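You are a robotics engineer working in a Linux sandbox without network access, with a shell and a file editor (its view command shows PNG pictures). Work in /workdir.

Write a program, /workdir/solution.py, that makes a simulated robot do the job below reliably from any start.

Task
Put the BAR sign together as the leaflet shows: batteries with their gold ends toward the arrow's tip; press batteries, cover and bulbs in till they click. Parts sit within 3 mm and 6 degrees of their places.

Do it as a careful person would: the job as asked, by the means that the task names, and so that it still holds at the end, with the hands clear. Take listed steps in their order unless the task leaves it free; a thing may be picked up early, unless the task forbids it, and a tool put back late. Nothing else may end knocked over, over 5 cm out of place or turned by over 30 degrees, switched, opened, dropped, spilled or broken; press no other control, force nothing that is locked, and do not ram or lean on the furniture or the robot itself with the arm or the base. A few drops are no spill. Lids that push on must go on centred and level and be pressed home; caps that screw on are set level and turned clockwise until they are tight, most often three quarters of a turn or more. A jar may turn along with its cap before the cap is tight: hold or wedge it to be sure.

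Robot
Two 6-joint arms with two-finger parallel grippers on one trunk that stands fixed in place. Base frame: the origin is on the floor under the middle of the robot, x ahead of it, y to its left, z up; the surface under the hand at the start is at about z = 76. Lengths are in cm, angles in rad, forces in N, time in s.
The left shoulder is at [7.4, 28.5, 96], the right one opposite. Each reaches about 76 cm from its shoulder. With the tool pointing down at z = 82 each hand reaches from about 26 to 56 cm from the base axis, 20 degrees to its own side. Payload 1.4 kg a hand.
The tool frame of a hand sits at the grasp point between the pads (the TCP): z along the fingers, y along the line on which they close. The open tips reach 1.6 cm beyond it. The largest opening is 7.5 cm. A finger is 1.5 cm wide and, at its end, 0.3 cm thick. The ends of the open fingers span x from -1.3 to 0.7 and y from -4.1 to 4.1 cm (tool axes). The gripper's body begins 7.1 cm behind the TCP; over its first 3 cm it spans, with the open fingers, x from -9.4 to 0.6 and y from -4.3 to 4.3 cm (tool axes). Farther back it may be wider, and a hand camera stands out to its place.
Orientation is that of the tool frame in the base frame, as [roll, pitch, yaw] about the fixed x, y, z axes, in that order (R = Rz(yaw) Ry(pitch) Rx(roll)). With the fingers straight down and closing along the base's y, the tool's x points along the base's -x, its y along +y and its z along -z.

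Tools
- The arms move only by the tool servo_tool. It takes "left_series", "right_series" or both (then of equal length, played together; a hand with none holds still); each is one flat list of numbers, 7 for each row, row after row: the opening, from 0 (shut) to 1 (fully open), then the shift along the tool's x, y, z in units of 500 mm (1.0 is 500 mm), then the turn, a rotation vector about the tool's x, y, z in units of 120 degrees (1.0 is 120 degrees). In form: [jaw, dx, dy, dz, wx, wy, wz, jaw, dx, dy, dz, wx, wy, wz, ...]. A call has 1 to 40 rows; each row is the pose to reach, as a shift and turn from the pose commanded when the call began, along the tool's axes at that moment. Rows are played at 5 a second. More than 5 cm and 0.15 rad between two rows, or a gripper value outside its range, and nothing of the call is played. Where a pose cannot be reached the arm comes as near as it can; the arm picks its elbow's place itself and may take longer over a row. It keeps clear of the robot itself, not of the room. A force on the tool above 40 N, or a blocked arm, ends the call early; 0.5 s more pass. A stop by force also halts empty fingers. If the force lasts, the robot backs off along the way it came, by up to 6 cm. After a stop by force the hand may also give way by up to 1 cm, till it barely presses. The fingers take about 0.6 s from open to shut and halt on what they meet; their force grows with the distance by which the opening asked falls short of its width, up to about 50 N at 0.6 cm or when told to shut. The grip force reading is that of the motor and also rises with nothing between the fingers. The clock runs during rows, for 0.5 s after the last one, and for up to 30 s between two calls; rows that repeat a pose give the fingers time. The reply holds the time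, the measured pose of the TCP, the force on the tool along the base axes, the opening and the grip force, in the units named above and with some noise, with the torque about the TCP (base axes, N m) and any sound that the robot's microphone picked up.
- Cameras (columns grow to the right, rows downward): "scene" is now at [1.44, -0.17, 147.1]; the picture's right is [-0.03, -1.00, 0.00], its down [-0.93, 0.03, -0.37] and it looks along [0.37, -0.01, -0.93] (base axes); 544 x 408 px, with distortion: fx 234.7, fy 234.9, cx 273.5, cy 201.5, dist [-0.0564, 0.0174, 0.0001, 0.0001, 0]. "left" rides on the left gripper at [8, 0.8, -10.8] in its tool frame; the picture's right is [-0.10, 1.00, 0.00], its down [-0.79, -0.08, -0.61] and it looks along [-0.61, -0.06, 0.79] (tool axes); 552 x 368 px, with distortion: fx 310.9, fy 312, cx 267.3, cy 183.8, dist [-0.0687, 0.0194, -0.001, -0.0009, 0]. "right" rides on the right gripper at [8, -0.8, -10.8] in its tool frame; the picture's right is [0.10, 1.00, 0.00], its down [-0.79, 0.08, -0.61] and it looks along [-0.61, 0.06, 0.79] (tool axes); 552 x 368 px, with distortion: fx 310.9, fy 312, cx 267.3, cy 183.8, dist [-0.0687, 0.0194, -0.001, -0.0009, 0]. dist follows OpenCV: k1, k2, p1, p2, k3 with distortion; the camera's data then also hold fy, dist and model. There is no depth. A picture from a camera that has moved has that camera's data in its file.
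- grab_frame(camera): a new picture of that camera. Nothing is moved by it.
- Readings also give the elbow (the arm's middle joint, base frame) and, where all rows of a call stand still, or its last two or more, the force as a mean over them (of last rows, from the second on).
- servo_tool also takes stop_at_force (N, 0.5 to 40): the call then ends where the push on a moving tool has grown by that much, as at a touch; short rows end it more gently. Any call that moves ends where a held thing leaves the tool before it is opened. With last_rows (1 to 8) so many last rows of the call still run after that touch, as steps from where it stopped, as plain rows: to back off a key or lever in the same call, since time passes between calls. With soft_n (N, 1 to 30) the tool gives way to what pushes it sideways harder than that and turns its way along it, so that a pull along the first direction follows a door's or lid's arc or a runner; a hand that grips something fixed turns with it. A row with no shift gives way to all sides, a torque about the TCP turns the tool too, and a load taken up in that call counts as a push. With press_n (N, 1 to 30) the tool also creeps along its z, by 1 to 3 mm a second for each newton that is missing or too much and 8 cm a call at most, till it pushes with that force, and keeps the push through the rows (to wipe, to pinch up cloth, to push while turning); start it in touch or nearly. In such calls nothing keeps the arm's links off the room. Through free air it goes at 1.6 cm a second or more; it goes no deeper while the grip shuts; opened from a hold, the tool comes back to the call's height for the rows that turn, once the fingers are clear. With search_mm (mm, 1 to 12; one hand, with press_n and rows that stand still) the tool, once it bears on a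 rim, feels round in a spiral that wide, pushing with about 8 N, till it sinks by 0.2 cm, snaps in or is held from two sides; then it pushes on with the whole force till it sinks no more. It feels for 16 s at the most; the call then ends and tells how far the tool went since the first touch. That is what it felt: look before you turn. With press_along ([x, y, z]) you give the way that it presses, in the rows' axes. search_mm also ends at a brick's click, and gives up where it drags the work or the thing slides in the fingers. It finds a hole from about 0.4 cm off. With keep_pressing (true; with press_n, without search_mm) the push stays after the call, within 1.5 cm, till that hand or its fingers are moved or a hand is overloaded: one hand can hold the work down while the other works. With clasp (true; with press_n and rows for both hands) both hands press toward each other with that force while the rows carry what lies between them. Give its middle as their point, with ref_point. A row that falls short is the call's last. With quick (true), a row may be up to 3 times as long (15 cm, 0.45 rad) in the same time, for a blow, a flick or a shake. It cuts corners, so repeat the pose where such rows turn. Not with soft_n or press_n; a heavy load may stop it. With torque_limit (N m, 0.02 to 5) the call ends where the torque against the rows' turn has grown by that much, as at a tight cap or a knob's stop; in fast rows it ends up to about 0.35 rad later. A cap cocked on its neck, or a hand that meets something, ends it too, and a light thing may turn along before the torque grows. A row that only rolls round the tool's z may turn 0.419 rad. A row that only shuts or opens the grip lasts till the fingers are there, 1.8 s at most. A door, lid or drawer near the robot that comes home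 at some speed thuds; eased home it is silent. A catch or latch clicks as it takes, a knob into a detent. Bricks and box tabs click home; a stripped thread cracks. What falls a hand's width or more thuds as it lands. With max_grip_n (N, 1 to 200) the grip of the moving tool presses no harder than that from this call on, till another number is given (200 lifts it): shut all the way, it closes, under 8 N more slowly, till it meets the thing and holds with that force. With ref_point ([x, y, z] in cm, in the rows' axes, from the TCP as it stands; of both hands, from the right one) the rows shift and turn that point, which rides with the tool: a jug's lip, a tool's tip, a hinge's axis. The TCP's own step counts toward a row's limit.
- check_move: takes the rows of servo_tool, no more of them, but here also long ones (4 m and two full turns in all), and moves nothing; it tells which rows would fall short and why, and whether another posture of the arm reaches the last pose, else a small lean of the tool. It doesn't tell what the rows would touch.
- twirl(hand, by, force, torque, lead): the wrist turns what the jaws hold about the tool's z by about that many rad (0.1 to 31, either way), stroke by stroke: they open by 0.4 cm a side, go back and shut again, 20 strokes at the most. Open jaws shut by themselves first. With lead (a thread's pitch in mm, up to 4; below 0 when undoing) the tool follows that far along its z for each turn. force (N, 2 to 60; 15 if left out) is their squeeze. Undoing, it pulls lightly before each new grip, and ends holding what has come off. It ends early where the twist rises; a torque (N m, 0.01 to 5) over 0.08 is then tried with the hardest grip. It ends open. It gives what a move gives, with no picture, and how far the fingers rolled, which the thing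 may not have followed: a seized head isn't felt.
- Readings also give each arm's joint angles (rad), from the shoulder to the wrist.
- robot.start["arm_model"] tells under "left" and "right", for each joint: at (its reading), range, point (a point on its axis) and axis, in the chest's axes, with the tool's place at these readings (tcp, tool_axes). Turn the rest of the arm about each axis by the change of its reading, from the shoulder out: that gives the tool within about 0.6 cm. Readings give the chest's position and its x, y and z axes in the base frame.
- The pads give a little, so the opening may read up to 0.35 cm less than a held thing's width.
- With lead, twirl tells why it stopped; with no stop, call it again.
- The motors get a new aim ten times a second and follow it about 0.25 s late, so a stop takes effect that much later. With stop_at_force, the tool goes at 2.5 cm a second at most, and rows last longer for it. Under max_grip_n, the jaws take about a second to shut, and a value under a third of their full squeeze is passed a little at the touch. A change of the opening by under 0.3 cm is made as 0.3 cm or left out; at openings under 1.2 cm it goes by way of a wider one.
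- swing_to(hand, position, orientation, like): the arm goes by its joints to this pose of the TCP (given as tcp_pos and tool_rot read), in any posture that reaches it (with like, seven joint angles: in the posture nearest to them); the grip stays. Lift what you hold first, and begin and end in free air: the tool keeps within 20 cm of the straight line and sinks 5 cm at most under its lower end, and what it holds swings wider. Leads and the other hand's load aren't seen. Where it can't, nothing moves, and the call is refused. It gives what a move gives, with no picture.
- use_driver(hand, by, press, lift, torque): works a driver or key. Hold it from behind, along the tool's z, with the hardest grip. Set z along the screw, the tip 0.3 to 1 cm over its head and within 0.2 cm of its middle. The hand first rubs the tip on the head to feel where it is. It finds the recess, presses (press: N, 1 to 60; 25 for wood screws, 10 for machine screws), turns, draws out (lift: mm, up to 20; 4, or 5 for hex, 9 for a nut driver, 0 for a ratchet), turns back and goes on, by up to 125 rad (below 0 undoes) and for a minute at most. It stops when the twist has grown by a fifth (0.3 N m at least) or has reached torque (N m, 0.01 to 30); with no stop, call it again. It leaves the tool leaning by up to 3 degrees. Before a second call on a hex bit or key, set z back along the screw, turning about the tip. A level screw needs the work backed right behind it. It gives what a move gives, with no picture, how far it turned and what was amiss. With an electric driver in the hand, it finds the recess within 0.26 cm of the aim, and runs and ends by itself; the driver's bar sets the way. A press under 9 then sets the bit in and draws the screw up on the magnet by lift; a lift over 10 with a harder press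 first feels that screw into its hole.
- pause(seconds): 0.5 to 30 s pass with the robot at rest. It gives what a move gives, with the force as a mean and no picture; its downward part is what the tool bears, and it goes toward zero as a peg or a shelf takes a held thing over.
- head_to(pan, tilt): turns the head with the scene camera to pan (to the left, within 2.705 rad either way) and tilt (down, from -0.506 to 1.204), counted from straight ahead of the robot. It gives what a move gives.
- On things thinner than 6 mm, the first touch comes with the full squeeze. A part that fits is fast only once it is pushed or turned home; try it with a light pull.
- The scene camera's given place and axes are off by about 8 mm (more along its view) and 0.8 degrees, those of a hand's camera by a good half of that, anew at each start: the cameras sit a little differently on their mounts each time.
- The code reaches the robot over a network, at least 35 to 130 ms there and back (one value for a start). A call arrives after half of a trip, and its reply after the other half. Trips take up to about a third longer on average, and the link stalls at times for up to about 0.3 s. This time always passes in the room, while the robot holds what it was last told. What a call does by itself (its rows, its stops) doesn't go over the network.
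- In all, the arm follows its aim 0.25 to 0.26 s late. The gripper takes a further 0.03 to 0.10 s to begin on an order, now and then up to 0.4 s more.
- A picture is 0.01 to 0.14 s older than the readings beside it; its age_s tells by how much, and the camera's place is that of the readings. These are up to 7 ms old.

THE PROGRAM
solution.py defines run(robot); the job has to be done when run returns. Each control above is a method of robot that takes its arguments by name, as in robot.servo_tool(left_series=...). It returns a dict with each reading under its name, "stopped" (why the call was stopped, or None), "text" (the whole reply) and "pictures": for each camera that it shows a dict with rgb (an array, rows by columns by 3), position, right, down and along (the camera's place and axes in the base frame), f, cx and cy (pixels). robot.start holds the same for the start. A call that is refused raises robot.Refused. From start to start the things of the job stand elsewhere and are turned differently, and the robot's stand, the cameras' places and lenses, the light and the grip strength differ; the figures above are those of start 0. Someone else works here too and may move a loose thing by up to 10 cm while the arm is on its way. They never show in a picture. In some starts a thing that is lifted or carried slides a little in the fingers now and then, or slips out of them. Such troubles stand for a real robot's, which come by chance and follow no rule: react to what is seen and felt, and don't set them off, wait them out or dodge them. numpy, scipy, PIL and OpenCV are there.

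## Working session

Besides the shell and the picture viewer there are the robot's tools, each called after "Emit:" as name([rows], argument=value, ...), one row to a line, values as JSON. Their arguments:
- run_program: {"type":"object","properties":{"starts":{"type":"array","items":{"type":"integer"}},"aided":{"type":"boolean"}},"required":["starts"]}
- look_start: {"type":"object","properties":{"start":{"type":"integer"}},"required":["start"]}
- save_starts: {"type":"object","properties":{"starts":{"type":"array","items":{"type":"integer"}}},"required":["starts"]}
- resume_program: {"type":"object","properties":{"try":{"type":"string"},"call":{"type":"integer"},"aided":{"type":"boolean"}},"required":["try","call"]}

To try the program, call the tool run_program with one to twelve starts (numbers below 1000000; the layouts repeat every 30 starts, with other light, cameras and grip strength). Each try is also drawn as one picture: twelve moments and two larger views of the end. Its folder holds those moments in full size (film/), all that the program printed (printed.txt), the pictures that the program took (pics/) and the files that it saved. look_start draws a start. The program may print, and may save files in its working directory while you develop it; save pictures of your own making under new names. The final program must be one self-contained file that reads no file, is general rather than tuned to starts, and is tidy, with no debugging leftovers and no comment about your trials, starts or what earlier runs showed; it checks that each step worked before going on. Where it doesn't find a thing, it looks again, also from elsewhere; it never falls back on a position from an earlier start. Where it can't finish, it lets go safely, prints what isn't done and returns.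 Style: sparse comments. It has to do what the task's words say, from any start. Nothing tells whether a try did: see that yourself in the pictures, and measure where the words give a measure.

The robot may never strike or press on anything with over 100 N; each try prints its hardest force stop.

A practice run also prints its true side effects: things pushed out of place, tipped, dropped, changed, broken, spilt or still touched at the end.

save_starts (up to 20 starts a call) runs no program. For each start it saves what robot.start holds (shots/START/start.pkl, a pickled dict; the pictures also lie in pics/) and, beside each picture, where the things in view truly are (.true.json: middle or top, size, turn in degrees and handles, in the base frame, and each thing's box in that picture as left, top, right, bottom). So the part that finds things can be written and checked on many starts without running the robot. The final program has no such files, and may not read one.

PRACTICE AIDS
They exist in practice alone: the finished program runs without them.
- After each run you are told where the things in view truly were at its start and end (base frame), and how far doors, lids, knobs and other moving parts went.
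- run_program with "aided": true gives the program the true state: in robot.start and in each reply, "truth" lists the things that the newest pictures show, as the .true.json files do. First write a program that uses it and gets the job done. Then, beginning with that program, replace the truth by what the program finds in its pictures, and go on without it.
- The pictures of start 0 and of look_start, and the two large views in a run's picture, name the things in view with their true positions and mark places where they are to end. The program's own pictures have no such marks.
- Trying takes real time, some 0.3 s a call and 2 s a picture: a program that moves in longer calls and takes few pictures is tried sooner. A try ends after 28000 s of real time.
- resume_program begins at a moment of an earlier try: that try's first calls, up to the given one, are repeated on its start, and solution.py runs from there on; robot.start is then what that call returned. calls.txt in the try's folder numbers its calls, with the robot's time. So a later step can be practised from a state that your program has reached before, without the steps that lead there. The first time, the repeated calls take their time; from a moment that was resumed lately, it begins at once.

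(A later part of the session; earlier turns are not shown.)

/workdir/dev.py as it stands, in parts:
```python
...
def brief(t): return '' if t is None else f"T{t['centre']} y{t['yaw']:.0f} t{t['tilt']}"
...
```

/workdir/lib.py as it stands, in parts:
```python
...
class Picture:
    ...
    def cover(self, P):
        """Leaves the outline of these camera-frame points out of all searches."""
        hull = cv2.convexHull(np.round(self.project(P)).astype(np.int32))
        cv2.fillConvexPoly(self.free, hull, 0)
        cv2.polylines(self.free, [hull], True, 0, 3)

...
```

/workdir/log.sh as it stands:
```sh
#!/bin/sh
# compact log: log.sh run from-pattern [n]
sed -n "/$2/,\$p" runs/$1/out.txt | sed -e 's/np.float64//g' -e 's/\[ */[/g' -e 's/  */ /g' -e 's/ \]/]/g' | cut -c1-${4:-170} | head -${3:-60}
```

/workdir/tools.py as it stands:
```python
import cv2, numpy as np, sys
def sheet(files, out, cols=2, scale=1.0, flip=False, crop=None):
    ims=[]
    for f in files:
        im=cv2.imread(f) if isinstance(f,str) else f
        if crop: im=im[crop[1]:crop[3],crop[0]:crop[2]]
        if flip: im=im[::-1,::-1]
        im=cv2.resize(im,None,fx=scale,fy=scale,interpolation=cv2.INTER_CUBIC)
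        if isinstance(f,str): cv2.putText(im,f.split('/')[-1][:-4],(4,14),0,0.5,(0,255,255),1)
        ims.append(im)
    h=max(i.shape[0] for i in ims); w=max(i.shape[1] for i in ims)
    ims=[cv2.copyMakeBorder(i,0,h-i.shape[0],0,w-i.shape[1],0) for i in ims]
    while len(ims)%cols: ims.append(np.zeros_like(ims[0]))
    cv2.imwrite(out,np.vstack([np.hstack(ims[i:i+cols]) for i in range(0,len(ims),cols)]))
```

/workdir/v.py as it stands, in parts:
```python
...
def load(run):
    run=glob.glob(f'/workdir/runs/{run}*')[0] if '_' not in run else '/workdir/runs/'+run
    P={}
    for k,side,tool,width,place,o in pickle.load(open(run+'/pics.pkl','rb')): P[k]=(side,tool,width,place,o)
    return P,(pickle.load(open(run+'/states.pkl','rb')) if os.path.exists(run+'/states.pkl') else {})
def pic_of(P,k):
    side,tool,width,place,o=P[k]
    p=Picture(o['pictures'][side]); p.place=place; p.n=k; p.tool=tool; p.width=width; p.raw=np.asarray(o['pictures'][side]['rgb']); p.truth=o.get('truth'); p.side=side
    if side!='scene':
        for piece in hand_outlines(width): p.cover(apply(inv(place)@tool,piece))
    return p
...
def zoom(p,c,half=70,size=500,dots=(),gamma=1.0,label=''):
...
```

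Emit:
run_program(starts=[1,7,18,8,5], aided=true)

```text
start 1: the program ran to its end; ended at 438 s after 259 calls; force stops 0; side effects: none; picture: runs/022_start1/film.png
truly, at the start (base frame, cm): cream letter tile middle [64.0, -18.9, 78.2], turned -102.0 degrees; yellow letter tile middle [72.0, -14.2, 78.2], turned 94.0 degrees; teal letter tile middle [63.6, -32.8, 78.2], turned 106.0 degrees; yellow globe bulb middle [48.9, -16.5, 79.9], turned -90.0 degrees; yellow globe bulb middle [54.7, -16.5, 79.9], turned -90.0 degrees; white globe bulb middle [48.9, -28.5, 79.9], turned -90.0 degrees; white globe bulb middle [54.7, -28.5, 79.9], turned -90.0 degrees; yellow globe bulb middle [54.7, -22.5, 79.9], turned -90.0 degrees; yellow globe bulb middle [54.7, -34.5, 79.9], turned -90.0 degrees; white globe bulb middle [48.9, -34.5, 79.9], turned -90.0 degrees; yellow globe bulb middle [48.9, -22.5, 79.9], turned -90.0 degrees; battery middle [42.7, 15.1, 76.7], turned -28.0 degrees; battery middle [45.5, 30.6, 77.9], turned 145.0 degrees; battery cover middle [76.8, -33.9, 77.9], turned 85.0 degrees; blunt pencil middle [47.5, -60.1, 76.4], turned -91.0 degrees; blunt pencil middle [49.7, -60.1, 76.4], turned -90.0 degrees
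truly, at the end (base frame, cm): cream letter tile middle [61.0, 25.9, 80.0], turned -90.0 degrees; yellow letter tile middle [61.0, 20.5, 80.0], turned -90.0 degrees; teal letter tile middle [61.0, 15.1, 80.0], turned -90.0 degrees; yellow globe bulb middle [48.9, -16.5, 79.9], turned -90.0 degrees; yellow globe bulb middle [54.7, -16.5, 79.9], turned -90.0 degrees; white globe bulb middle [48.9, -28.5, 79.9], turned -90.0 degrees; white globe bulb middle [54.7, -28.5, 79.9], turned -90.0 degrees; yellow globe bulb middle [54.7, -22.5, 79.9], turned -90.0 degrees; yellow globe bulb middle [54.7, -34.5, 79.9], turned -90.0 degrees; white globe bulb middle [48.9, -34.5, 79.9], turned -90.0 degrees; yellow globe bulb middle [48.9, -22.5, 79.9], turned -90.0 degrees; battery middle [42.7, 15.1, 76.7], turned -28.0 degrees; battery middle [45.5, 30.6, 77.9], turned 145.0 degrees; battery cover middle [61.0, 33.4, 80.1], turned 90.0 degrees; teal t-shirt middle [34.1, 73.9, 79.1], its own corners (two of the hem, then the upper outer ends) [[30.9, 72.8, 76.9], [33.5, 72.1, 76.1], [39.9, 65.3, 76.1], [31.4, 83.9, 76.2]], the middle of its top edge [38.5, 75.6, 76.2], 21% lying open; blunt pencil middle [47.5, -60.1, 76.4], turned -91.0 degrees
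truly, parts that move: coin tube rack slides from 0 (shut) to 40 (open) mm: -0 at the start, -0 to -0 on the way, -0 at the end; coin sorter crank turns from 0 (shut) to 360 (open) degrees: -0 at the start, -0 to -0 on the way, -0 at the end

start 7: the program ran to its end; ended at 393 s after 206 calls; force stops 0; side effects: none; picture: runs/022_start7/film.png
truly, at the start (base frame, cm): cream letter tile middle [70.7, -33.7, 78.2], turned 162.0 degrees; yellow letter tile middle [66.3, -24.7, 78.2], turned 138.0 degrees; teal letter tile middle [60.8, -36.7, 78.2], turned -34.0 degrees; yellow globe bulb middle [48.9, -26.5, 79.9], turned -90.0 degrees; yellow globe bulb middle [54.7, -26.5, 79.9], turned -90.0 degrees; white globe bulb middle [48.9, -38.5, 79.9], turned -90.0 degrees; white globe bulb middle [54.7, -38.5, 79.9], turned -90.0 degrees; yellow globe bulb middle [54.7, -32.5, 79.9], turned -90.0 degrees; yellow globe bulb middle [54.7, -44.5, 79.9], turned -90.0 degrees; white globe bulb middle [48.9, -44.5, 79.9], turned -90.0 degrees; yellow globe bulb middle [48.9, -32.5, 79.9], turned -90.0 degrees; battery middle [41.4, 8.9, 76.7], turned 140.0 degrees; battery middle [43.3, 19.9, 76.7], turned -58.0 degrees; battery cover middle [71.3, -42.0, 78.2], turned -90.0 degrees; blunt pencil middle [47.5, -70.1, 76.4], turned -91.0 degrees; arrow sign middle [61.0, 9.9, 78.8], turned -90.0 degrees
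truly, at the end (base frame, cm): cream letter tile middle [61.0, 15.9, 80.0], turned -90.0 degrees; yellow letter tile middle [61.0, 10.5, 80.0], turned -90.0 degrees; teal letter tile middle [61.0, 5.1, 80.0], turned -90.0 degrees; yellow globe bulb middle [48.9, -26.5, 79.9], turned -90.0 degrees; yellow globe bulb middle [54.7, -26.5, 79.9], turned -90.0 degrees; white globe bulb middle [48.9, -38.5, 79.9], turned -90.0 degrees; white globe bulb middle [54.7, -38.5, 79.9], turned -90.0 degrees; yellow globe bulb middle [54.7, -32.5, 79.9], turned -90.0 degrees; yellow globe bulb middle [39.3, -28.5, 78.0], turned -87.0 degrees; white globe bulb middle [48.9, -44.5, 79.9], turned -90.0 degrees; yellow globe bulb middle [48.9, -32.5, 79.9], turned -90.0 degrees; battery middle [41.4, 8.9, 76.7], turned 140.0 degrees; battery middle [43.3, 19.9, 76.7], turned -58.0 degrees; battery cover middle [61.0, 23.4, 80.1], turned 90.0 degrees; teal t-shirt middle [34.1, 63.9, 79.1], its own corners (two of the hem, then the upper outer ends) [[30.9, 62.8, 76.9], [33.5, 62.1, 76.1], [39.9, 55.3, 76.1], [31.4, 73.9, 76.2]], the middle of its top edge [38.5, 65.6, 76.2], 21% lying open; folded booklet middle [56.0, 53.0, 76.1], turned 5.0 degrees
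truly, parts that move: coin tube rack slides from 0 (shut) to 40 (open) mm: -0 at the start, -0 to -0 on the way, -0 at the end; coin sorter crank turns from 0 (shut) to 360 (open) degrees: -0 at the start, -0 to -0 on the way, -0 at the end

start 18: the program ran to its end; ended at 473 s after 280 calls; force stops 0; side effects: none; picture: runs/022_start18/film.png
truly, at the start (base frame, cm): cream letter tile middle [62.1, -37.7, 78.2], turned -129.0 degrees; yellow letter tile middle [69.6, -18.8, 78.2], turned -175.0 degrees; teal letter tile middle [60.7, -19.5, 78.2], turned 144.0 degrees; yellow globe bulb middle [48.9, -16.5, 79.9], turned -90.0 degrees; yellow globe bulb middle [54.7, -16.5, 79.9], turned -90.0 degrees; white globe bulb middle [48.9, -28.5, 79.9], turned -90.0 degrees; white globe bulb middle [54.7, -28.5, 79.9], turned -90.0 degrees; yellow globe bulb middle [54.7, -22.5, 79.9], turned -90.0 degrees; yellow globe bulb middle [54.7, -34.5, 79.9], turned -90.0 degrees; white globe bulb middle [48.9, -34.5, 79.9], turned -90.0 degrees; yellow globe bulb middle [48.9, -22.5, 79.9], turned -90.0 degrees; battery middle [41.7, 18.7, 76.7], turned -138.0 degrees; battery middle [37.4, 36.7, 76.7], turned 61.0 degrees; battery cover middle [76.2, -33.4, 78.1], turned -59.0 degrees; blunt pencil middle [47.5, -60.1, 76.4], turned -91.0 degrees; blunt pencil middle [49.7, -60.1, 76.4], turned -90.0 degrees
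truly, at the end (base frame, cm): cream letter tile middle [39.5, -18.6, 77.0], turned 0.0 degrees; yellow letter tile middle [39.5, -30.8, 77.0], turned -113.0 degrees; teal letter tile middle [39.7, -38.5, 77.0], turned 0.0 degrees; yellow globe bulb middle [48.9, -16.5, 79.9], turned -90.0 degrees; yellow globe bulb middle [54.7, -16.5, 79.9], turned -90.0 degrees; white globe bulb middle [48.9, -28.5, 79.9], turned -90.0 degrees; white globe bulb middle [55.4, -42.5, 78.0], turned 135.0 degrees; yellow globe bulb middle [54.7, -22.5, 79.9], turned -90.0 degrees; yellow globe bulb middle [50.3, -42.5, 78.0], turned -90.0 degrees; white globe bulb middle [48.9, -34.5, 79.9], turned -90.0 degrees; yellow globe bulb middle [48.9, -22.5, 79.9], turned -90.0 degrees; battery middle [41.7, 18.7, 76.7], turned -138.0 degrees; battery middle [37.4, 36.7, 76.7], turned 61.0 degrees; battery cover middle [80.0, -34.6, 77.0], turned -77.0 degrees; expired member card middle [57.0, -54.0, 76.0], turned -85.0 degrees; junk postcard middle [66.0, -53.0, 76.1], turned -93.0 degrees
truly, parts that move: coin tube rack slides from 0 (shut) to 40 (open) mm: -0 at the start, -0 to -0 on the way, -0 at the end; coin sorter crank turns from 0 (shut) to 360 (open) degrees: -0 at the start, -0 to -0 on the way, -0 at the end; top right desk drawer slides from 0 (shut) to 297 (open) mm: 0 at the start, 0 to 0 on the way, 0 at the end
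EXC                              ~~~~~~~~~~~^^^^^^^^^^^^
  File "solution.py", line 1641, in install
    raise Trouble(f'the {name} is not in its place')
<run_path>.Trouble: the cover is not in its place

start 8: the program ran to its end; ended at 175 s after 79 calls; force stops 0; side effects: none; picture: runs/022_start8/film.png
truly, at the start (base frame, cm): cream letter tile middle [71.5, -25.9, 78.2], turned 61.0 degrees; yellow letter tile middle [62.3, -30.5, 78.2], turned -82.0 degrees; teal letter tile middle [65.2, -49.8, 78.0], turned 27.0 degrees; yellow globe bulb middle [48.9, -26.5, 79.9], turned -90.0 degrees; yellow globe bulb middle [54.7, -26.5, 79.9], turned -90.0 degrees; white globe bulb middle [48.9, -38.5, 79.9], turned -90.0 degrees; white globe bulb middle [54.7, -38.5, 79.9], turned -90.0 degrees; yellow globe bulb middle [54.7, -32.5, 79.9], turned -90.0 degrees; yellow globe bulb middle [54.7, -44.5, 79.9], turned -90.0 degrees; white globe bulb middle [48.9, -44.5, 79.9], turned -90.0 degrees; yellow globe bulb middle [48.9, -32.5, 79.9], turned -90.0 degrees; battery middle [43.4, 12.4, 77.3], turned -154.0 degrees; battery middle [39.7, 21.7, 76.7], turned 122.0 degrees; battery cover middle [76.4, -44.4, 78.0], turned 85.0 degrees; blunt pencil middle [47.5, -70.1, 76.4], turned -91.0 degrees; blunt pencil middle [49.7, -70.1, 76.4], turned -90.0 degrees
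truly, at the end (base frame, cm): cream letter tile middle [71.5, -25.9, 78.2], turned 61.0 degrees; yellow letter tile middle [62.3, -30.5, 78.2], turned -82.0 degrees; teal letter tile middle [65.2, -49.8, 78.0], turned 27.0 degrees; yellow globe bulb middle [48.9, -26.5, 79.9], turned -90.0 degrees; yellow globe bulb middle [54.7, -26.5, 79.9], turned -90.0 degrees; white globe bulb middle [48.9, -38.5, 79.9], turned -90.0 degrees; white globe bulb middle [54.7, -38.5, 79.9], turned -90.0 degrees; yellow globe bulb middle [54.7, -32.5, 79.9], turned -90.0 degrees; yellow globe bulb middle [54.7, -44.5, 79.9], turned -90.0 degrees; yellow globe bulb middle [48.9, -32.5, 79.9], turned -90.0 degrees; battery middle [43.4, 12.4, 77.3], turned -154.0 degrees; battery middle [39.7, 21.7, 76.7], turned 122.0 degrees; battery cover middle [76.4, -44.4, 78.0], turned 85.0 degrees; coin sorter crank middle [85.0, -40.7, 83.3], turned to -0.0 degrees (shut 0.0, open 360.0); coin tube rack middle [79.5, -30.0, 80.4], slid to -0.0 (shut 0.0, open 4.0); coin sorter middle [84.0, -30.0, 85.0], turned -90.0 degrees
truly, parts that move: coin tube rack slides from 0 (shut) to 40 (open) mm: -0 at the start, -0 to -0 on the way, -0 at the end; coin sorter crank turns from 0 (shut) to 360 (open) degrees: -0 at the start, -0 to -0 on the way, -0 at the end
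EXC                              ~~~~~~~~~~~^^^^^^^^^^^^
  File "solution.py", line 1641, in install
    raise Trouble(f'the {name} is not in its place')
<run_path>.Trouble: the cover is not in its place

start 5: the program ran to its end; ended at 462 s after 213 calls; force stops 0; side effects: none; picture: runs/022_start5/film.png
truly, at the start (base frame, cm): cream letter tile middle [71.3, -33.0, 78.2], turned -177.0 degrees; yellow letter tile middle [62.3, -27.9, 78.2], turned 156.0 degrees; teal letter tile middle [61.7, -45.0, 78.2], turned -90.0 degrees; yellow globe bulb middle [48.9, -26.5, 79.9], turned -90.0 degrees; yellow globe bulb middle [54.7, -26.5, 79.9], turned -90.0 degrees; white globe bulb middle [48.9, -38.5, 79.9], turned -90.0 degrees; white globe bulb middle [54.7, -38.5, 79.9], turned -90.0 degrees; yellow globe bulb middle [54.7, -32.5, 79.9], turned -90.0 degrees; yellow globe bulb middle [54.7, -44.5, 79.9], turned -90.0 degrees; white globe bulb middle [48.9, -44.5, 79.9], turned -90.0 degrees; yellow globe bulb middle [48.9, -32.5, 79.9], turned -90.0 degrees; battery middle [48.7, 12.0, 77.9], turned -90.0 degrees; battery middle [43.3, 17.5, 76.7], turned 85.0 degrees; battery cover middle [70.1, -49.5, 78.1], turned -4.0 degrees; arrow sign middle [61.0, 9.9, 78.8], turned -90.0 degrees; green project board middle [60.5, -10.5, 77.5], turned -90.0 degrees
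truly, at the end (base frame, cm): cream letter tile middle [71.3, -33.0, 78.2], turned -177.0 degrees; yellow letter tile middle [62.3, -27.9, 78.2], turned 156.0 degrees; teal letter tile middle [61.7, -45.0, 78.2], turned -90.0 degrees; yellow globe bulb middle [48.9, -26.5, 79.9], turned -90.0 degrees; yellow globe bulb middle [54.7, -26.5, 79.9], turned -90.0 degrees; white globe bulb middle [48.9, -38.5, 79.9], turned -90.0 degrees; white globe bulb middle [54.7, -38.5, 79.9], turned -90.0 degrees; yellow globe bulb middle [54.7, -32.5, 79.9], turned -90.0 degrees; yellow globe bulb middle [54.7, -44.5, 79.9], turned -90.0 degrees; white globe bulb middle [48.9, -44.5, 79.9], turned -90.0 degrees; yellow globe bulb middle [48.9, -32.5, 79.9], turned -90.0 degrees; battery middle [48.7, 12.0, 77.9], turned -90.0 degrees; battery middle [43.3, 17.5, 76.7], turned 85.0 degrees; battery cover middle [70.1, -49.5, 78.1], turned -4.0 degrees; junk postcard middle [66.0, -63.0, 76.1], turned -93.0 degrees; expired member card middle [57.0, -64.0, 76.0], turned -85.0 degrees
truly, parts that move: coin tube rack slides from 0 (shut) to 40 (open) mm: -0 at the start, -0 to -0 on the way, -0 at the end; coin sorter crank turns from 0 (shut) to 360 (open) degrees: -0 at the start, -0 to -0 on the way, -0 at the end
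EXC                              ~~~~~~~~~~~^^^^^^^^^^^^
  File "solution.py", line 1641, in install
    raise Trouble(f'the {name} is not in its place')
<run_path>.Trouble: the cover is not in its place
```

```bash
cd /workdir
for s in 18 8 5; do echo == $s; ./log.sh 022_start$s 'ADVANCE' 200 120 | grep -v '^    \|^ [a-z]* [A-Za-z]* \[\|^ [a-z]* \[\|spot tile\|spot [wy]' | head -28; done
```

```text
== 18
30 ADVANCE cover [-13.27 0.] t 61 real 82
32 spot cover 59/0.72 [75.22 -34.69 78.02] y90 t25 T[80.0, -34.6, 77.0] y-77 t0
36 plan cover None
36 FREE cover
36 TURN cover
38 spot cover nofit T[80.0, -34.6, 77.0] y-77 t0
Trying again: the cover is not where it was.
40 REVIEW
42 board [60. -1.12 77.2] y-90 t0 sign [60.58 19.62 77.2] y-90 t0
42 ADVANCE cover [-13.27 0.] t 87 real 127
44 spot cover 59/0.72 [75.17 -34.64 78.01] y89 t26 T[80.0, -34.6, 77.0] y-77 t0
48 plan cover None
48 FREE cover
48 TURN cover
50 spot cover nofit T[80.0, -34.6, 77.0] y-77 t0
Trying again: the cover is not where it was.
52 REVIEW
54 board [60. -1.12 77.2] y-90 t0 sign [60.6 19.61 77.2] y-90 t0
54 ADVANCE cover [-13.27 0.] t 116 real 171
56 spot cover 58/0.71 [75.34 -34.58 77.97] y91 t25 T[80.0, -34.6, 77.0] y-77 t0
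60 plan cover None
60 FREE cover
60 TURN cover
62 spot cover nofit T[80.0, -34.6, 77.0] y-77 t0
Trying again: the cover is not where it was.
64 REVIEW
66 board [60. -1.12 77.2] y-90 t0 sign [60.59 19.62 77.2] y-90 t0
66 ADVANCE cover [-13.27 0.] t 145 real 205
== 8
30 ADVANCE cover [-13.27 0.] t 63 real 83
32 spot cover 70/0.85 [75.95 -44.36 78.02] y85 t18 T[76.4, -44.4, 78.0] y85 t18
34 plan cover 22.6 right tilt 52 span 6.7 direct False
36 spot cover 73/0.89 [76.51 -44.46 77.89] y-100 t16 T[76.4, -44.4, 78.0] y85 t18
Trying again: the cover needs another grip.
36 REVIEW
38 board [59.67 -10.82 77.2] y-90 t0 sign [59.84 10.03 77.2] y-90 t0
38 ADVANCE cover [-13.27 0.] t 79 real 106
40 spot cover 59/0.72 [75.78 -44.66 78.37] y74 t18 T[76.4, -44.4, 78.0] y85 t18
42 plan cover 22.2 right tilt 53 span 6.7 direct False
44 spot cover 66/0.80 [75.46 -43.79 77.63] y-88 t28 T[76.4, -44.4, 78.0] y85 t18
Trying again: a pose is out of reach.
44 REVIEW
46 board [59.67 -10.82 77.2] y-90 t0 sign [59.82 10.03 77.2] y-90 t0
46 ADVANCE cover [-13.27 0.] t 99 real 133
48 spot cover 72/0.88 [75.85 -44.27 77.97] y85 t18 T[76.4, -44.4, 78.0] y85 t18
50 plan cover 22.5 right tilt 52 span 6.7 direct False
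52 spot cover 77/0.94 [76.58 -44.58 77.95] y176 t17 T[76.4, -44.4, 78.0] y85 t18
Trying again: a pose is out of reach.
52 REVIEW
54 board [59.67 -10.82 77.2] y-90 t0 sign [59.82 10.03 77.2] y-90 t0
54 ADVANCE cover [-13.27 0.] t 119 real 159
56 spot cover 75/0.91 [74.2 -44.47 78.75] y-18 t22 T[76.4, -44.4, 78.0] y85 t18
58 plan cover 21.1 right tilt 49 span 5.9 direct False
60 spot cover 67/0.82 [75.82 -44.79 78.17] y70 t20 T[76.4, -44.4, 78.0] y85 t18
Trying again: a pose is out of reach.
60 REVIEW
62 board [59.67 -10.82 77.2] y-90 t0 sign [59.84 10.03 77.2] y-90 t0
== 5
31 ADVANCE cover [-13.27 0.] t 66 real 91
33 spot cover 76/0.99 [70.64 -51.3 78.07] y175 t21 T[70.1, -49.5, 78.1] y-4 t21
37 plan cover 17.8 right tilt 53 span 6.0 direct False
39 spot cover 49/0.63 [71.17 -50.83 78.42] y81 t20 T[70.1, -49.5, 78.1] y-4 t21
Trying again: a pose is out of reach.
40 REVIEW
42 board [60.7 -12.43 77.2] y-90 t0 sign [60.96 8.37 77.2] y-90 t0
42 ADVANCE cover [-13.27 0.] t 86 real 121
44 spot cover 79/0.99 [70.6 -51.2 78.18] y-4 t21 T[70.1, -49.5, 78.1] y-4 t21
48 plan cover 17.4 right tilt 53 span 6.0 direct False
50 spot cover 63/0.81 [70.89 -50.9 78.35] y-101 t19 T[70.1, -49.5, 78.1] y-4 t21
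Trying again: a pose is out of reach.
50 REVIEW
52 board [60.7 -12.43 77.2] y-90 t0 sign [60.95 8.38 77.2] y-90 t0
52 ADVANCE cover [-13.27 0.] t 108 real 151
54 spot cover 77/0.99 [70.67 -51.25 78.06] y176 t21 T[70.1, -49.5, 78.1] y-4 t21
58 plan cover 17.8 right tilt 53 span 6.0 direct False
60 spot cover 53/0.67 [70.86 -50.97 78.45] y-101 t20 T[70.1, -49.5, 78.1] y-4 t21
Trying again: a pose is out of reach.
61 REVIEW
63 board [60.7 -12.43 77.2] y-90 t0 sign [60.95 8.37 77.2] y-90 t0
63 ADVANCE cover [-13.27 0.] t 131 real 180
65 spot cover 77/0.97 [70.59 -51.22 78.11] y176 t21 T[70.1, -49.5, 78.1] y-4 t21
69 plan cover 17.6 right tilt 53 span 6.0 direct False
71 spot cover 64/0.82 [70.94 -50.94 78.38] y79 t19 T[70.1, -49.5, 78.1] y-4 t21
Trying again: a pose is out of reach.
71 REVIEW
73 board [60.7 -12.43 77.2] y-90 t0 sign [60.95 8.36 77.2] y-90 t0
```

```bash
cd /workdir && cat > t19.py <<'E'
from v import *
P,S=load(sys.argv[1]); name=sys.argv[2]; last=None
for k in sorted(P):
    T=[t for t in P[k][4].get('truth') or [] if t['name']==name]
    if T and [t['centre'] for t in T]!=last: print(k,P[k][0],P[k][1][:3,3],[brief(t) for t in T]); last=[t['centre'] for t in T]
E
python3 t19.py 022_start18 'battery cover' | head; python3 v.py 022_start18 2 32 38; python3 - <<'E'
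import json
for t in json.load(open('/workdir/shots/18/pics/000_scene.true.json')) if False else []: print(t)
E
ls shots/18 shots/18/pics; head -12 runs/022_start18/calls.txt
```

```text
1 left [27.05  3.95 99.28] ['T[76.2, -33.4, 78.1] y-59 t15']
32 right [ 68.47 -33.6   84.82] ['T[80.0, -34.6, 77.0] y-77 t0']
shots/18:
pics
start.pkl

shots/18/pics:
000_left.json
000_left.png
000_left.true.json
000_right.json
000_right.png
000_right.true.json
000_scene.json
000_scene.png
000_scene.true.json
1 0.6 s grab_frame
2 0.8 s grab_frame
3 2.2 s head_to
4 6.8 s servo_tool
5 6.9 s grab_frame
6 17.1 s servo_tool
7 17.2 s grab_frame
8 19.5 s servo_tool
9 19.6 s grab_frame
10 22.3 s servo_tool
11 22.4 s grab_frame
12 26.1 s servo_tool
```

```bash
cd /workdir && python3 - <<'E'
from v import *
P,S=load('022_start18')
print([(k,P[k][0],P[k][1][:3,3].round(0).tolist(),[t['centre'] for t in P[k][4].get('truth') or [] if t['name']=='battery cover']) for k in sorted(P) if k<43])
ims=[zoom(pic_of(P,k),(77,-34,78),40,440) for k in (5,42)]+[zoom(pic_of(P,k),(77,-34.6,78),130,440,gamma=.7) for k in (32,38)]
cv2.imwrite('v/a.png',np.hstack(ims))
E
```

```text
[(1, 'left', [27.0, 4.0, 99.0], [[76.2, -33.4, 78.1]]), (2, 'right', [23.0, -50.0, 99.0], [[76.2, -33.4, 78.1]]), (5, 'scene', [0.0, 0.0, 0.0], [[76.2, -33.4, 78.1]]), (7, 'left', [54.0, 20.0, 91.0], [[76.2, -33.4, 78.1]]), (9, 'left', [57.0, 29.0, 86.0], [[76.2, -33.4, 78.1]]), (11, 'left', [55.0, 10.0, 87.0], [[76.2, -33.4, 78.1]]), (13, 'left', [56.0, 33.0, 85.0], [[76.2, -33.4, 78.1]]), (15, 'left', [48.0, 24.0, 87.0], [[76.2, -33.4, 78.1]]), (17, 'left', [47.0, 6.0, 87.0], [[76.2, -33.4, 78.1]]), (20, 'right', [54.0, 5.0, 91.0], [[76.2, -33.4, 78.1]]), (22, 'right', [50.0, 10.0, 88.0], [[76.2, -33.4, 78.1]]), (24, 'right', [56.0,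 3.0, 86.0], [[76.2, -33.4, 78.1]]), (26, 'right', [47.0, 2.0, 87.0], [[76.2, -33.4, 78.1]]), (28, 'right', [50.0, -21.0, 94.0], [[76.2, -33.4, 78.1]]), (30, 'right', [56.0, -28.0, 92.0], [[76.2, -33.4, 78.1]]), (32, 'right', [68.0, -34.0, 85.0], [[80.0, -34.6, 77.0]]), (34, 'right', [58.0, -38.0, 88.0], [[80.0, -34.6, 77.0]]), (36, 'right', [63.0, -20.0, 86.0], [[80.0, -34.6, 77.0]]), (38, 'right', [76.0, -39.0, 82.0], [[80.0, -34.6, 77.0]]), (42, 'scene', [0.0, 0.0, 0.0], [[80.0, -34.6, 77.0]])]
```

```bash
cd /workdir && wc -l src/*.py && cat build.sh dev.py x.py
```

```text
  118 src/a_geometry.py
  310 src/b_pictures.py
   49 src/c_hand.py
  267 src/d_kit.py
  247 src/e_arm.py
  182 src/f_room.py
  149 src/g_plan.py
  321 src/h_job.py
 1643 total
#!/bin/sh
cd /workdir; cat src/*.py > lib.py; cat lib.py "$@" > solution.py

import pickle, sys, os, glob, time
np.set_printoptions(precision=2, suppress=True, linewidth=200)
class Spy:
    def __init__(s, robot, first=0):
        s.r, s.start, s.Refused, s.log, s.n, s.truth, s.loud, s.t = robot, robot.start, robot.Refused, [], first, robot.start.get('truth') or [], False, 0
    def __getattr__(s, name):
        f = getattr(s.r, name)
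        def call(**kw):
            s.n += 1
            o = f(**kw)
            s.last = o; s.t = o.get('t', s.t)
            s.log.append((s.n, name, kw, {k: v for k, v in o.items() if k not in ('pictures', 'truth')}))
            if o.get('truth'): s.truth = o['truth']
            if name == 'grab_frame' and kw['camera'] == 'scene': PICS.append((s.n, 'scene', np.eye(4), 0, JOB[0].eye if JOB and JOB[0].eye is not None else np.eye(4), o))
            if name != 'grab_frame' and (s.loud or o.get('stopped') or o.get('heard')):
                side = 'left' if 'left_series' in kw or kw.get('hand') == 'left' else 'right'
                print('   ', s.n, name[:5], side[0], len(kw.get(side + '_series', [])) // 7, {k: v for k, v in kw.items() if 'series' not in k and k not in ('like', 'position', 'orientation', 'press_along')} or '', np.array(o[side + '_tcp_pos']), 'F', np.array(o[side + '_contact_force']), 'w', o[side + '_width'], (o.get('stopped') or '').replace('; the commanded pose is now the measured one', ' [reset]'), o.get('heard') or '')
            return o
        return call
    def dump(s): pickle.dump(s.log, open('log.pkl', 'wb'))
    def find(s, part):
        name = {'battery': 'battery', 'cover': 'battery cover'}.get(part.name) or (part.colour + (' letter tile' if 'tile' in part.name else ' globe bulb'))
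        T = [t for t in s.truth if t['name'] == name and 'centre' in t]
        if part.pose is not None: T.sort(key=lambda t: norm(np.array(t['centre']) - part.pose[:3, 3]))
        return T[0] if T else None
PICS, JOB = [], []
def brief(t): return '' if t is None else f"T{t['centre']} y{t['yaw']:.0f} t{t['tilt']}"
def rel(A, T):
    d = between(A, T); return f'{d[3:]} {np.round(d[:3] / DEG, 1)}'
def show(T): return 'None' if T is None else f'{T[:3, 3]} y{heading(T[:3, 0]) / DEG:.0f} t{slant(T) / DEG:.0f}'
def tl(T): return f'{np.arccos(-T[2, 2]) / DEG:.0f}'
def save(name, obj): pickle.dump(obj, open(name + '.pkl', 'wb'))
def fs(f): return 'nofit' if not f else f'{f.count}/{f.share:.2f}'
_picture = Arm.picture
def _spy_picture(a, *args, **kw):
    pic = _picture(a, *args, **kw)
    if isinstance(a.robot, Spy):
        PICS.append((a.robot.n, a.side, a.tool, a.width, pic.place, a.robot.last))
        if JOB: STATES[a.robot.n] = pickle.dumps(state(JOB[0]))
    return pic
Arm.picture = _spy_picture
STATES = {}
def state(job):
    things = job.parts + [job.board, job.sign]
    def plain(v): return ('@arm', job.arms.index(v)) if isinstance(v, Arm) else ('@thing', things.index(v)) if isinstance(v, (Part, Board, Sign)) else v
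    return dict(arms=[{k: v for k, v in a.__dict__.items() if k not in ('robot', 'reply')} for a in job.arms],
                things=[{k: plain(v) for k, v in t.__dict__.items() if k not in ('marks', 'holds', 'skewed', 'flanks', 'solid', 'fittings', 'floors', 'frames')} for t in things],
                job={k: plain(v) for k, v in job.__dict__.items() if k not in ('robot', 'arms', 'parts', 'board', 'sign')})
def revive(robot, st, cls=None):
    import types
    job = (cls or Dev)(types.SimpleNamespace(start=pickle.load(open('/workdir/shots/0/start.pkl', 'rb')))); job.robot = robot
    things = job.parts + [job.board, job.sign]
    def rich(v): return (job.arms if v[0] == '@arm' else things)[v[1]] if isinstance(v, tuple) and len(v) == 2 and isinstance(v[0], str) and v[0][:1] == '@' else v
    for a, d in zip(job.arms, st['arms']): a.__dict__.update(d); a.robot = robot
    for t, d in zip(things, st['things']): t.__dict__.update({k: rich(v) for k, v in d.items()})
    job.__dict__.update({k: rich(v) for k, v in st['job'].items()})
    return job
def resume(r, run, call):
    job = revive(r, pickle.loads(pickle.load(open(f'/workdir/runs/{run}/states.pkl', 'rb'))[call])); r.n = call; JOB[:] = [job]
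    return job
class Dev(Job):
    def say(s, *a): print(getattr(s.robot, 'n', ''), *a)
    def tr(s, part): return brief(s.robot.find(part)) if isinstance(s.robot, Spy) else ''
    def survey(s, pic):
        super().survey(pic)
        s.say('board', show(s.board.pose), 'sign', show(s.sign.pose))
        for p in s.loose: print('   ', p.name, show(p.pose), s.tr(p))
    def calibrate(s, arm):
        ok = super().calibrate(arm); s.say('calibrated', arm.side, len(arm.sightings)); return ok
    def fit_part(s, part, pic, near, within=3.0):
        f = super().fit_part(part, pic, near, within); s.say(' spot', part.name, fs(f), show(f.pose) if f else '', s.tr(part)); return f
    def plan(s, part, seat, *a, **k):
        w = super().plan(part, seat, *a, **k)
        s.say(' plan', part.name, w and f'{w[0]:.1f} {w[1].side} tilt {tl(w[3])} span {w[2][1]:.1f} direct {w[4]}'); return w
    def advance(s, name, seat):
        STATES[s.robot.n] = pickle.dumps(state(s))
        s.say('ADVANCE', name, seat[:2, 3], 't', round(s.robot.t), 'real', round(time.time() - T0)); return super().advance(name, seat)
    def fit_held(s, pic, *o):
        g = s.grip; f = super().fit_held(pic, *o); s.heldnote = f'held {fs(f)} d{rel(pose(g[:3, 3]), pose(s.grip[:3, 3], s.grip[:3, :3] @ g[:3, :3].T))} w{s.arm.width}'
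        if sys._getframe(1).f_code.co_name != 'observe': s.say(' ', s.heldnote, 'at', s.grip[:3, 3])
        return f
    def fit_target(s, *a, **k):
        f = super().fit_target(*a, **k); s.targetnote = fs(f); return f
    def observe(s, seat, **k):
        off = super().observe(seat, **k)
        s.say('  obs', off, np.round(rotvec((s.part.pose @ inv(s.place))[:3, :3]) / DEG, 1), 'sign', s.targetnote, s.heldnote, s.tr(s.part)); return off
    def press(s, seat):
        ok = super().press(seat); s.say('  pressed', ok); return ok
    def set_down(s, seat=None):
        s.say(' set down', 'aside' * (seat is None)); return super().set_down(seat)
    def turn(s, part):
        s.say(' TURN', part.name); return super().turn(part)
    def free(s, part, *a):
        s.say(' FREE', part.name); return super().free(part, *a)
    def seated(s, part, *a):
        ok = super().seated(part, *a); s.say('  seated', ok, s.tr(part)); return ok
    def review(s):
        s.say(' REVIEW'); return super().review()
    def descend(s, arm, tool):
        try: return super().descend(arm, tool)
        finally: s.say('  landed', (arm.tool - tool)[:3, 3])
def run(robot):
    global T0
    T0 = time.time()
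    spy = Spy(robot)
    out, sys.stdout = sys.stdout, open('out.txt', 'w', buffering=1)
    try: main(spy)
    except Exception:
        import traceback; traceback.print_exc(file=sys.stdout); print('EXC', traceback.format_exc()[-200:], file=out)
    finally: spy.dump(); save('pics', PICS); save('states', STATES); sys.stdout = out
def fresh(r):
    job = Dev(r); JOB[:] = [job]; return job
def main(r):
    job = fresh(r)
    job.prepare()
    for name, seat in SEATS[2:6]: job.install(name, seat)
    job.use(None)
```

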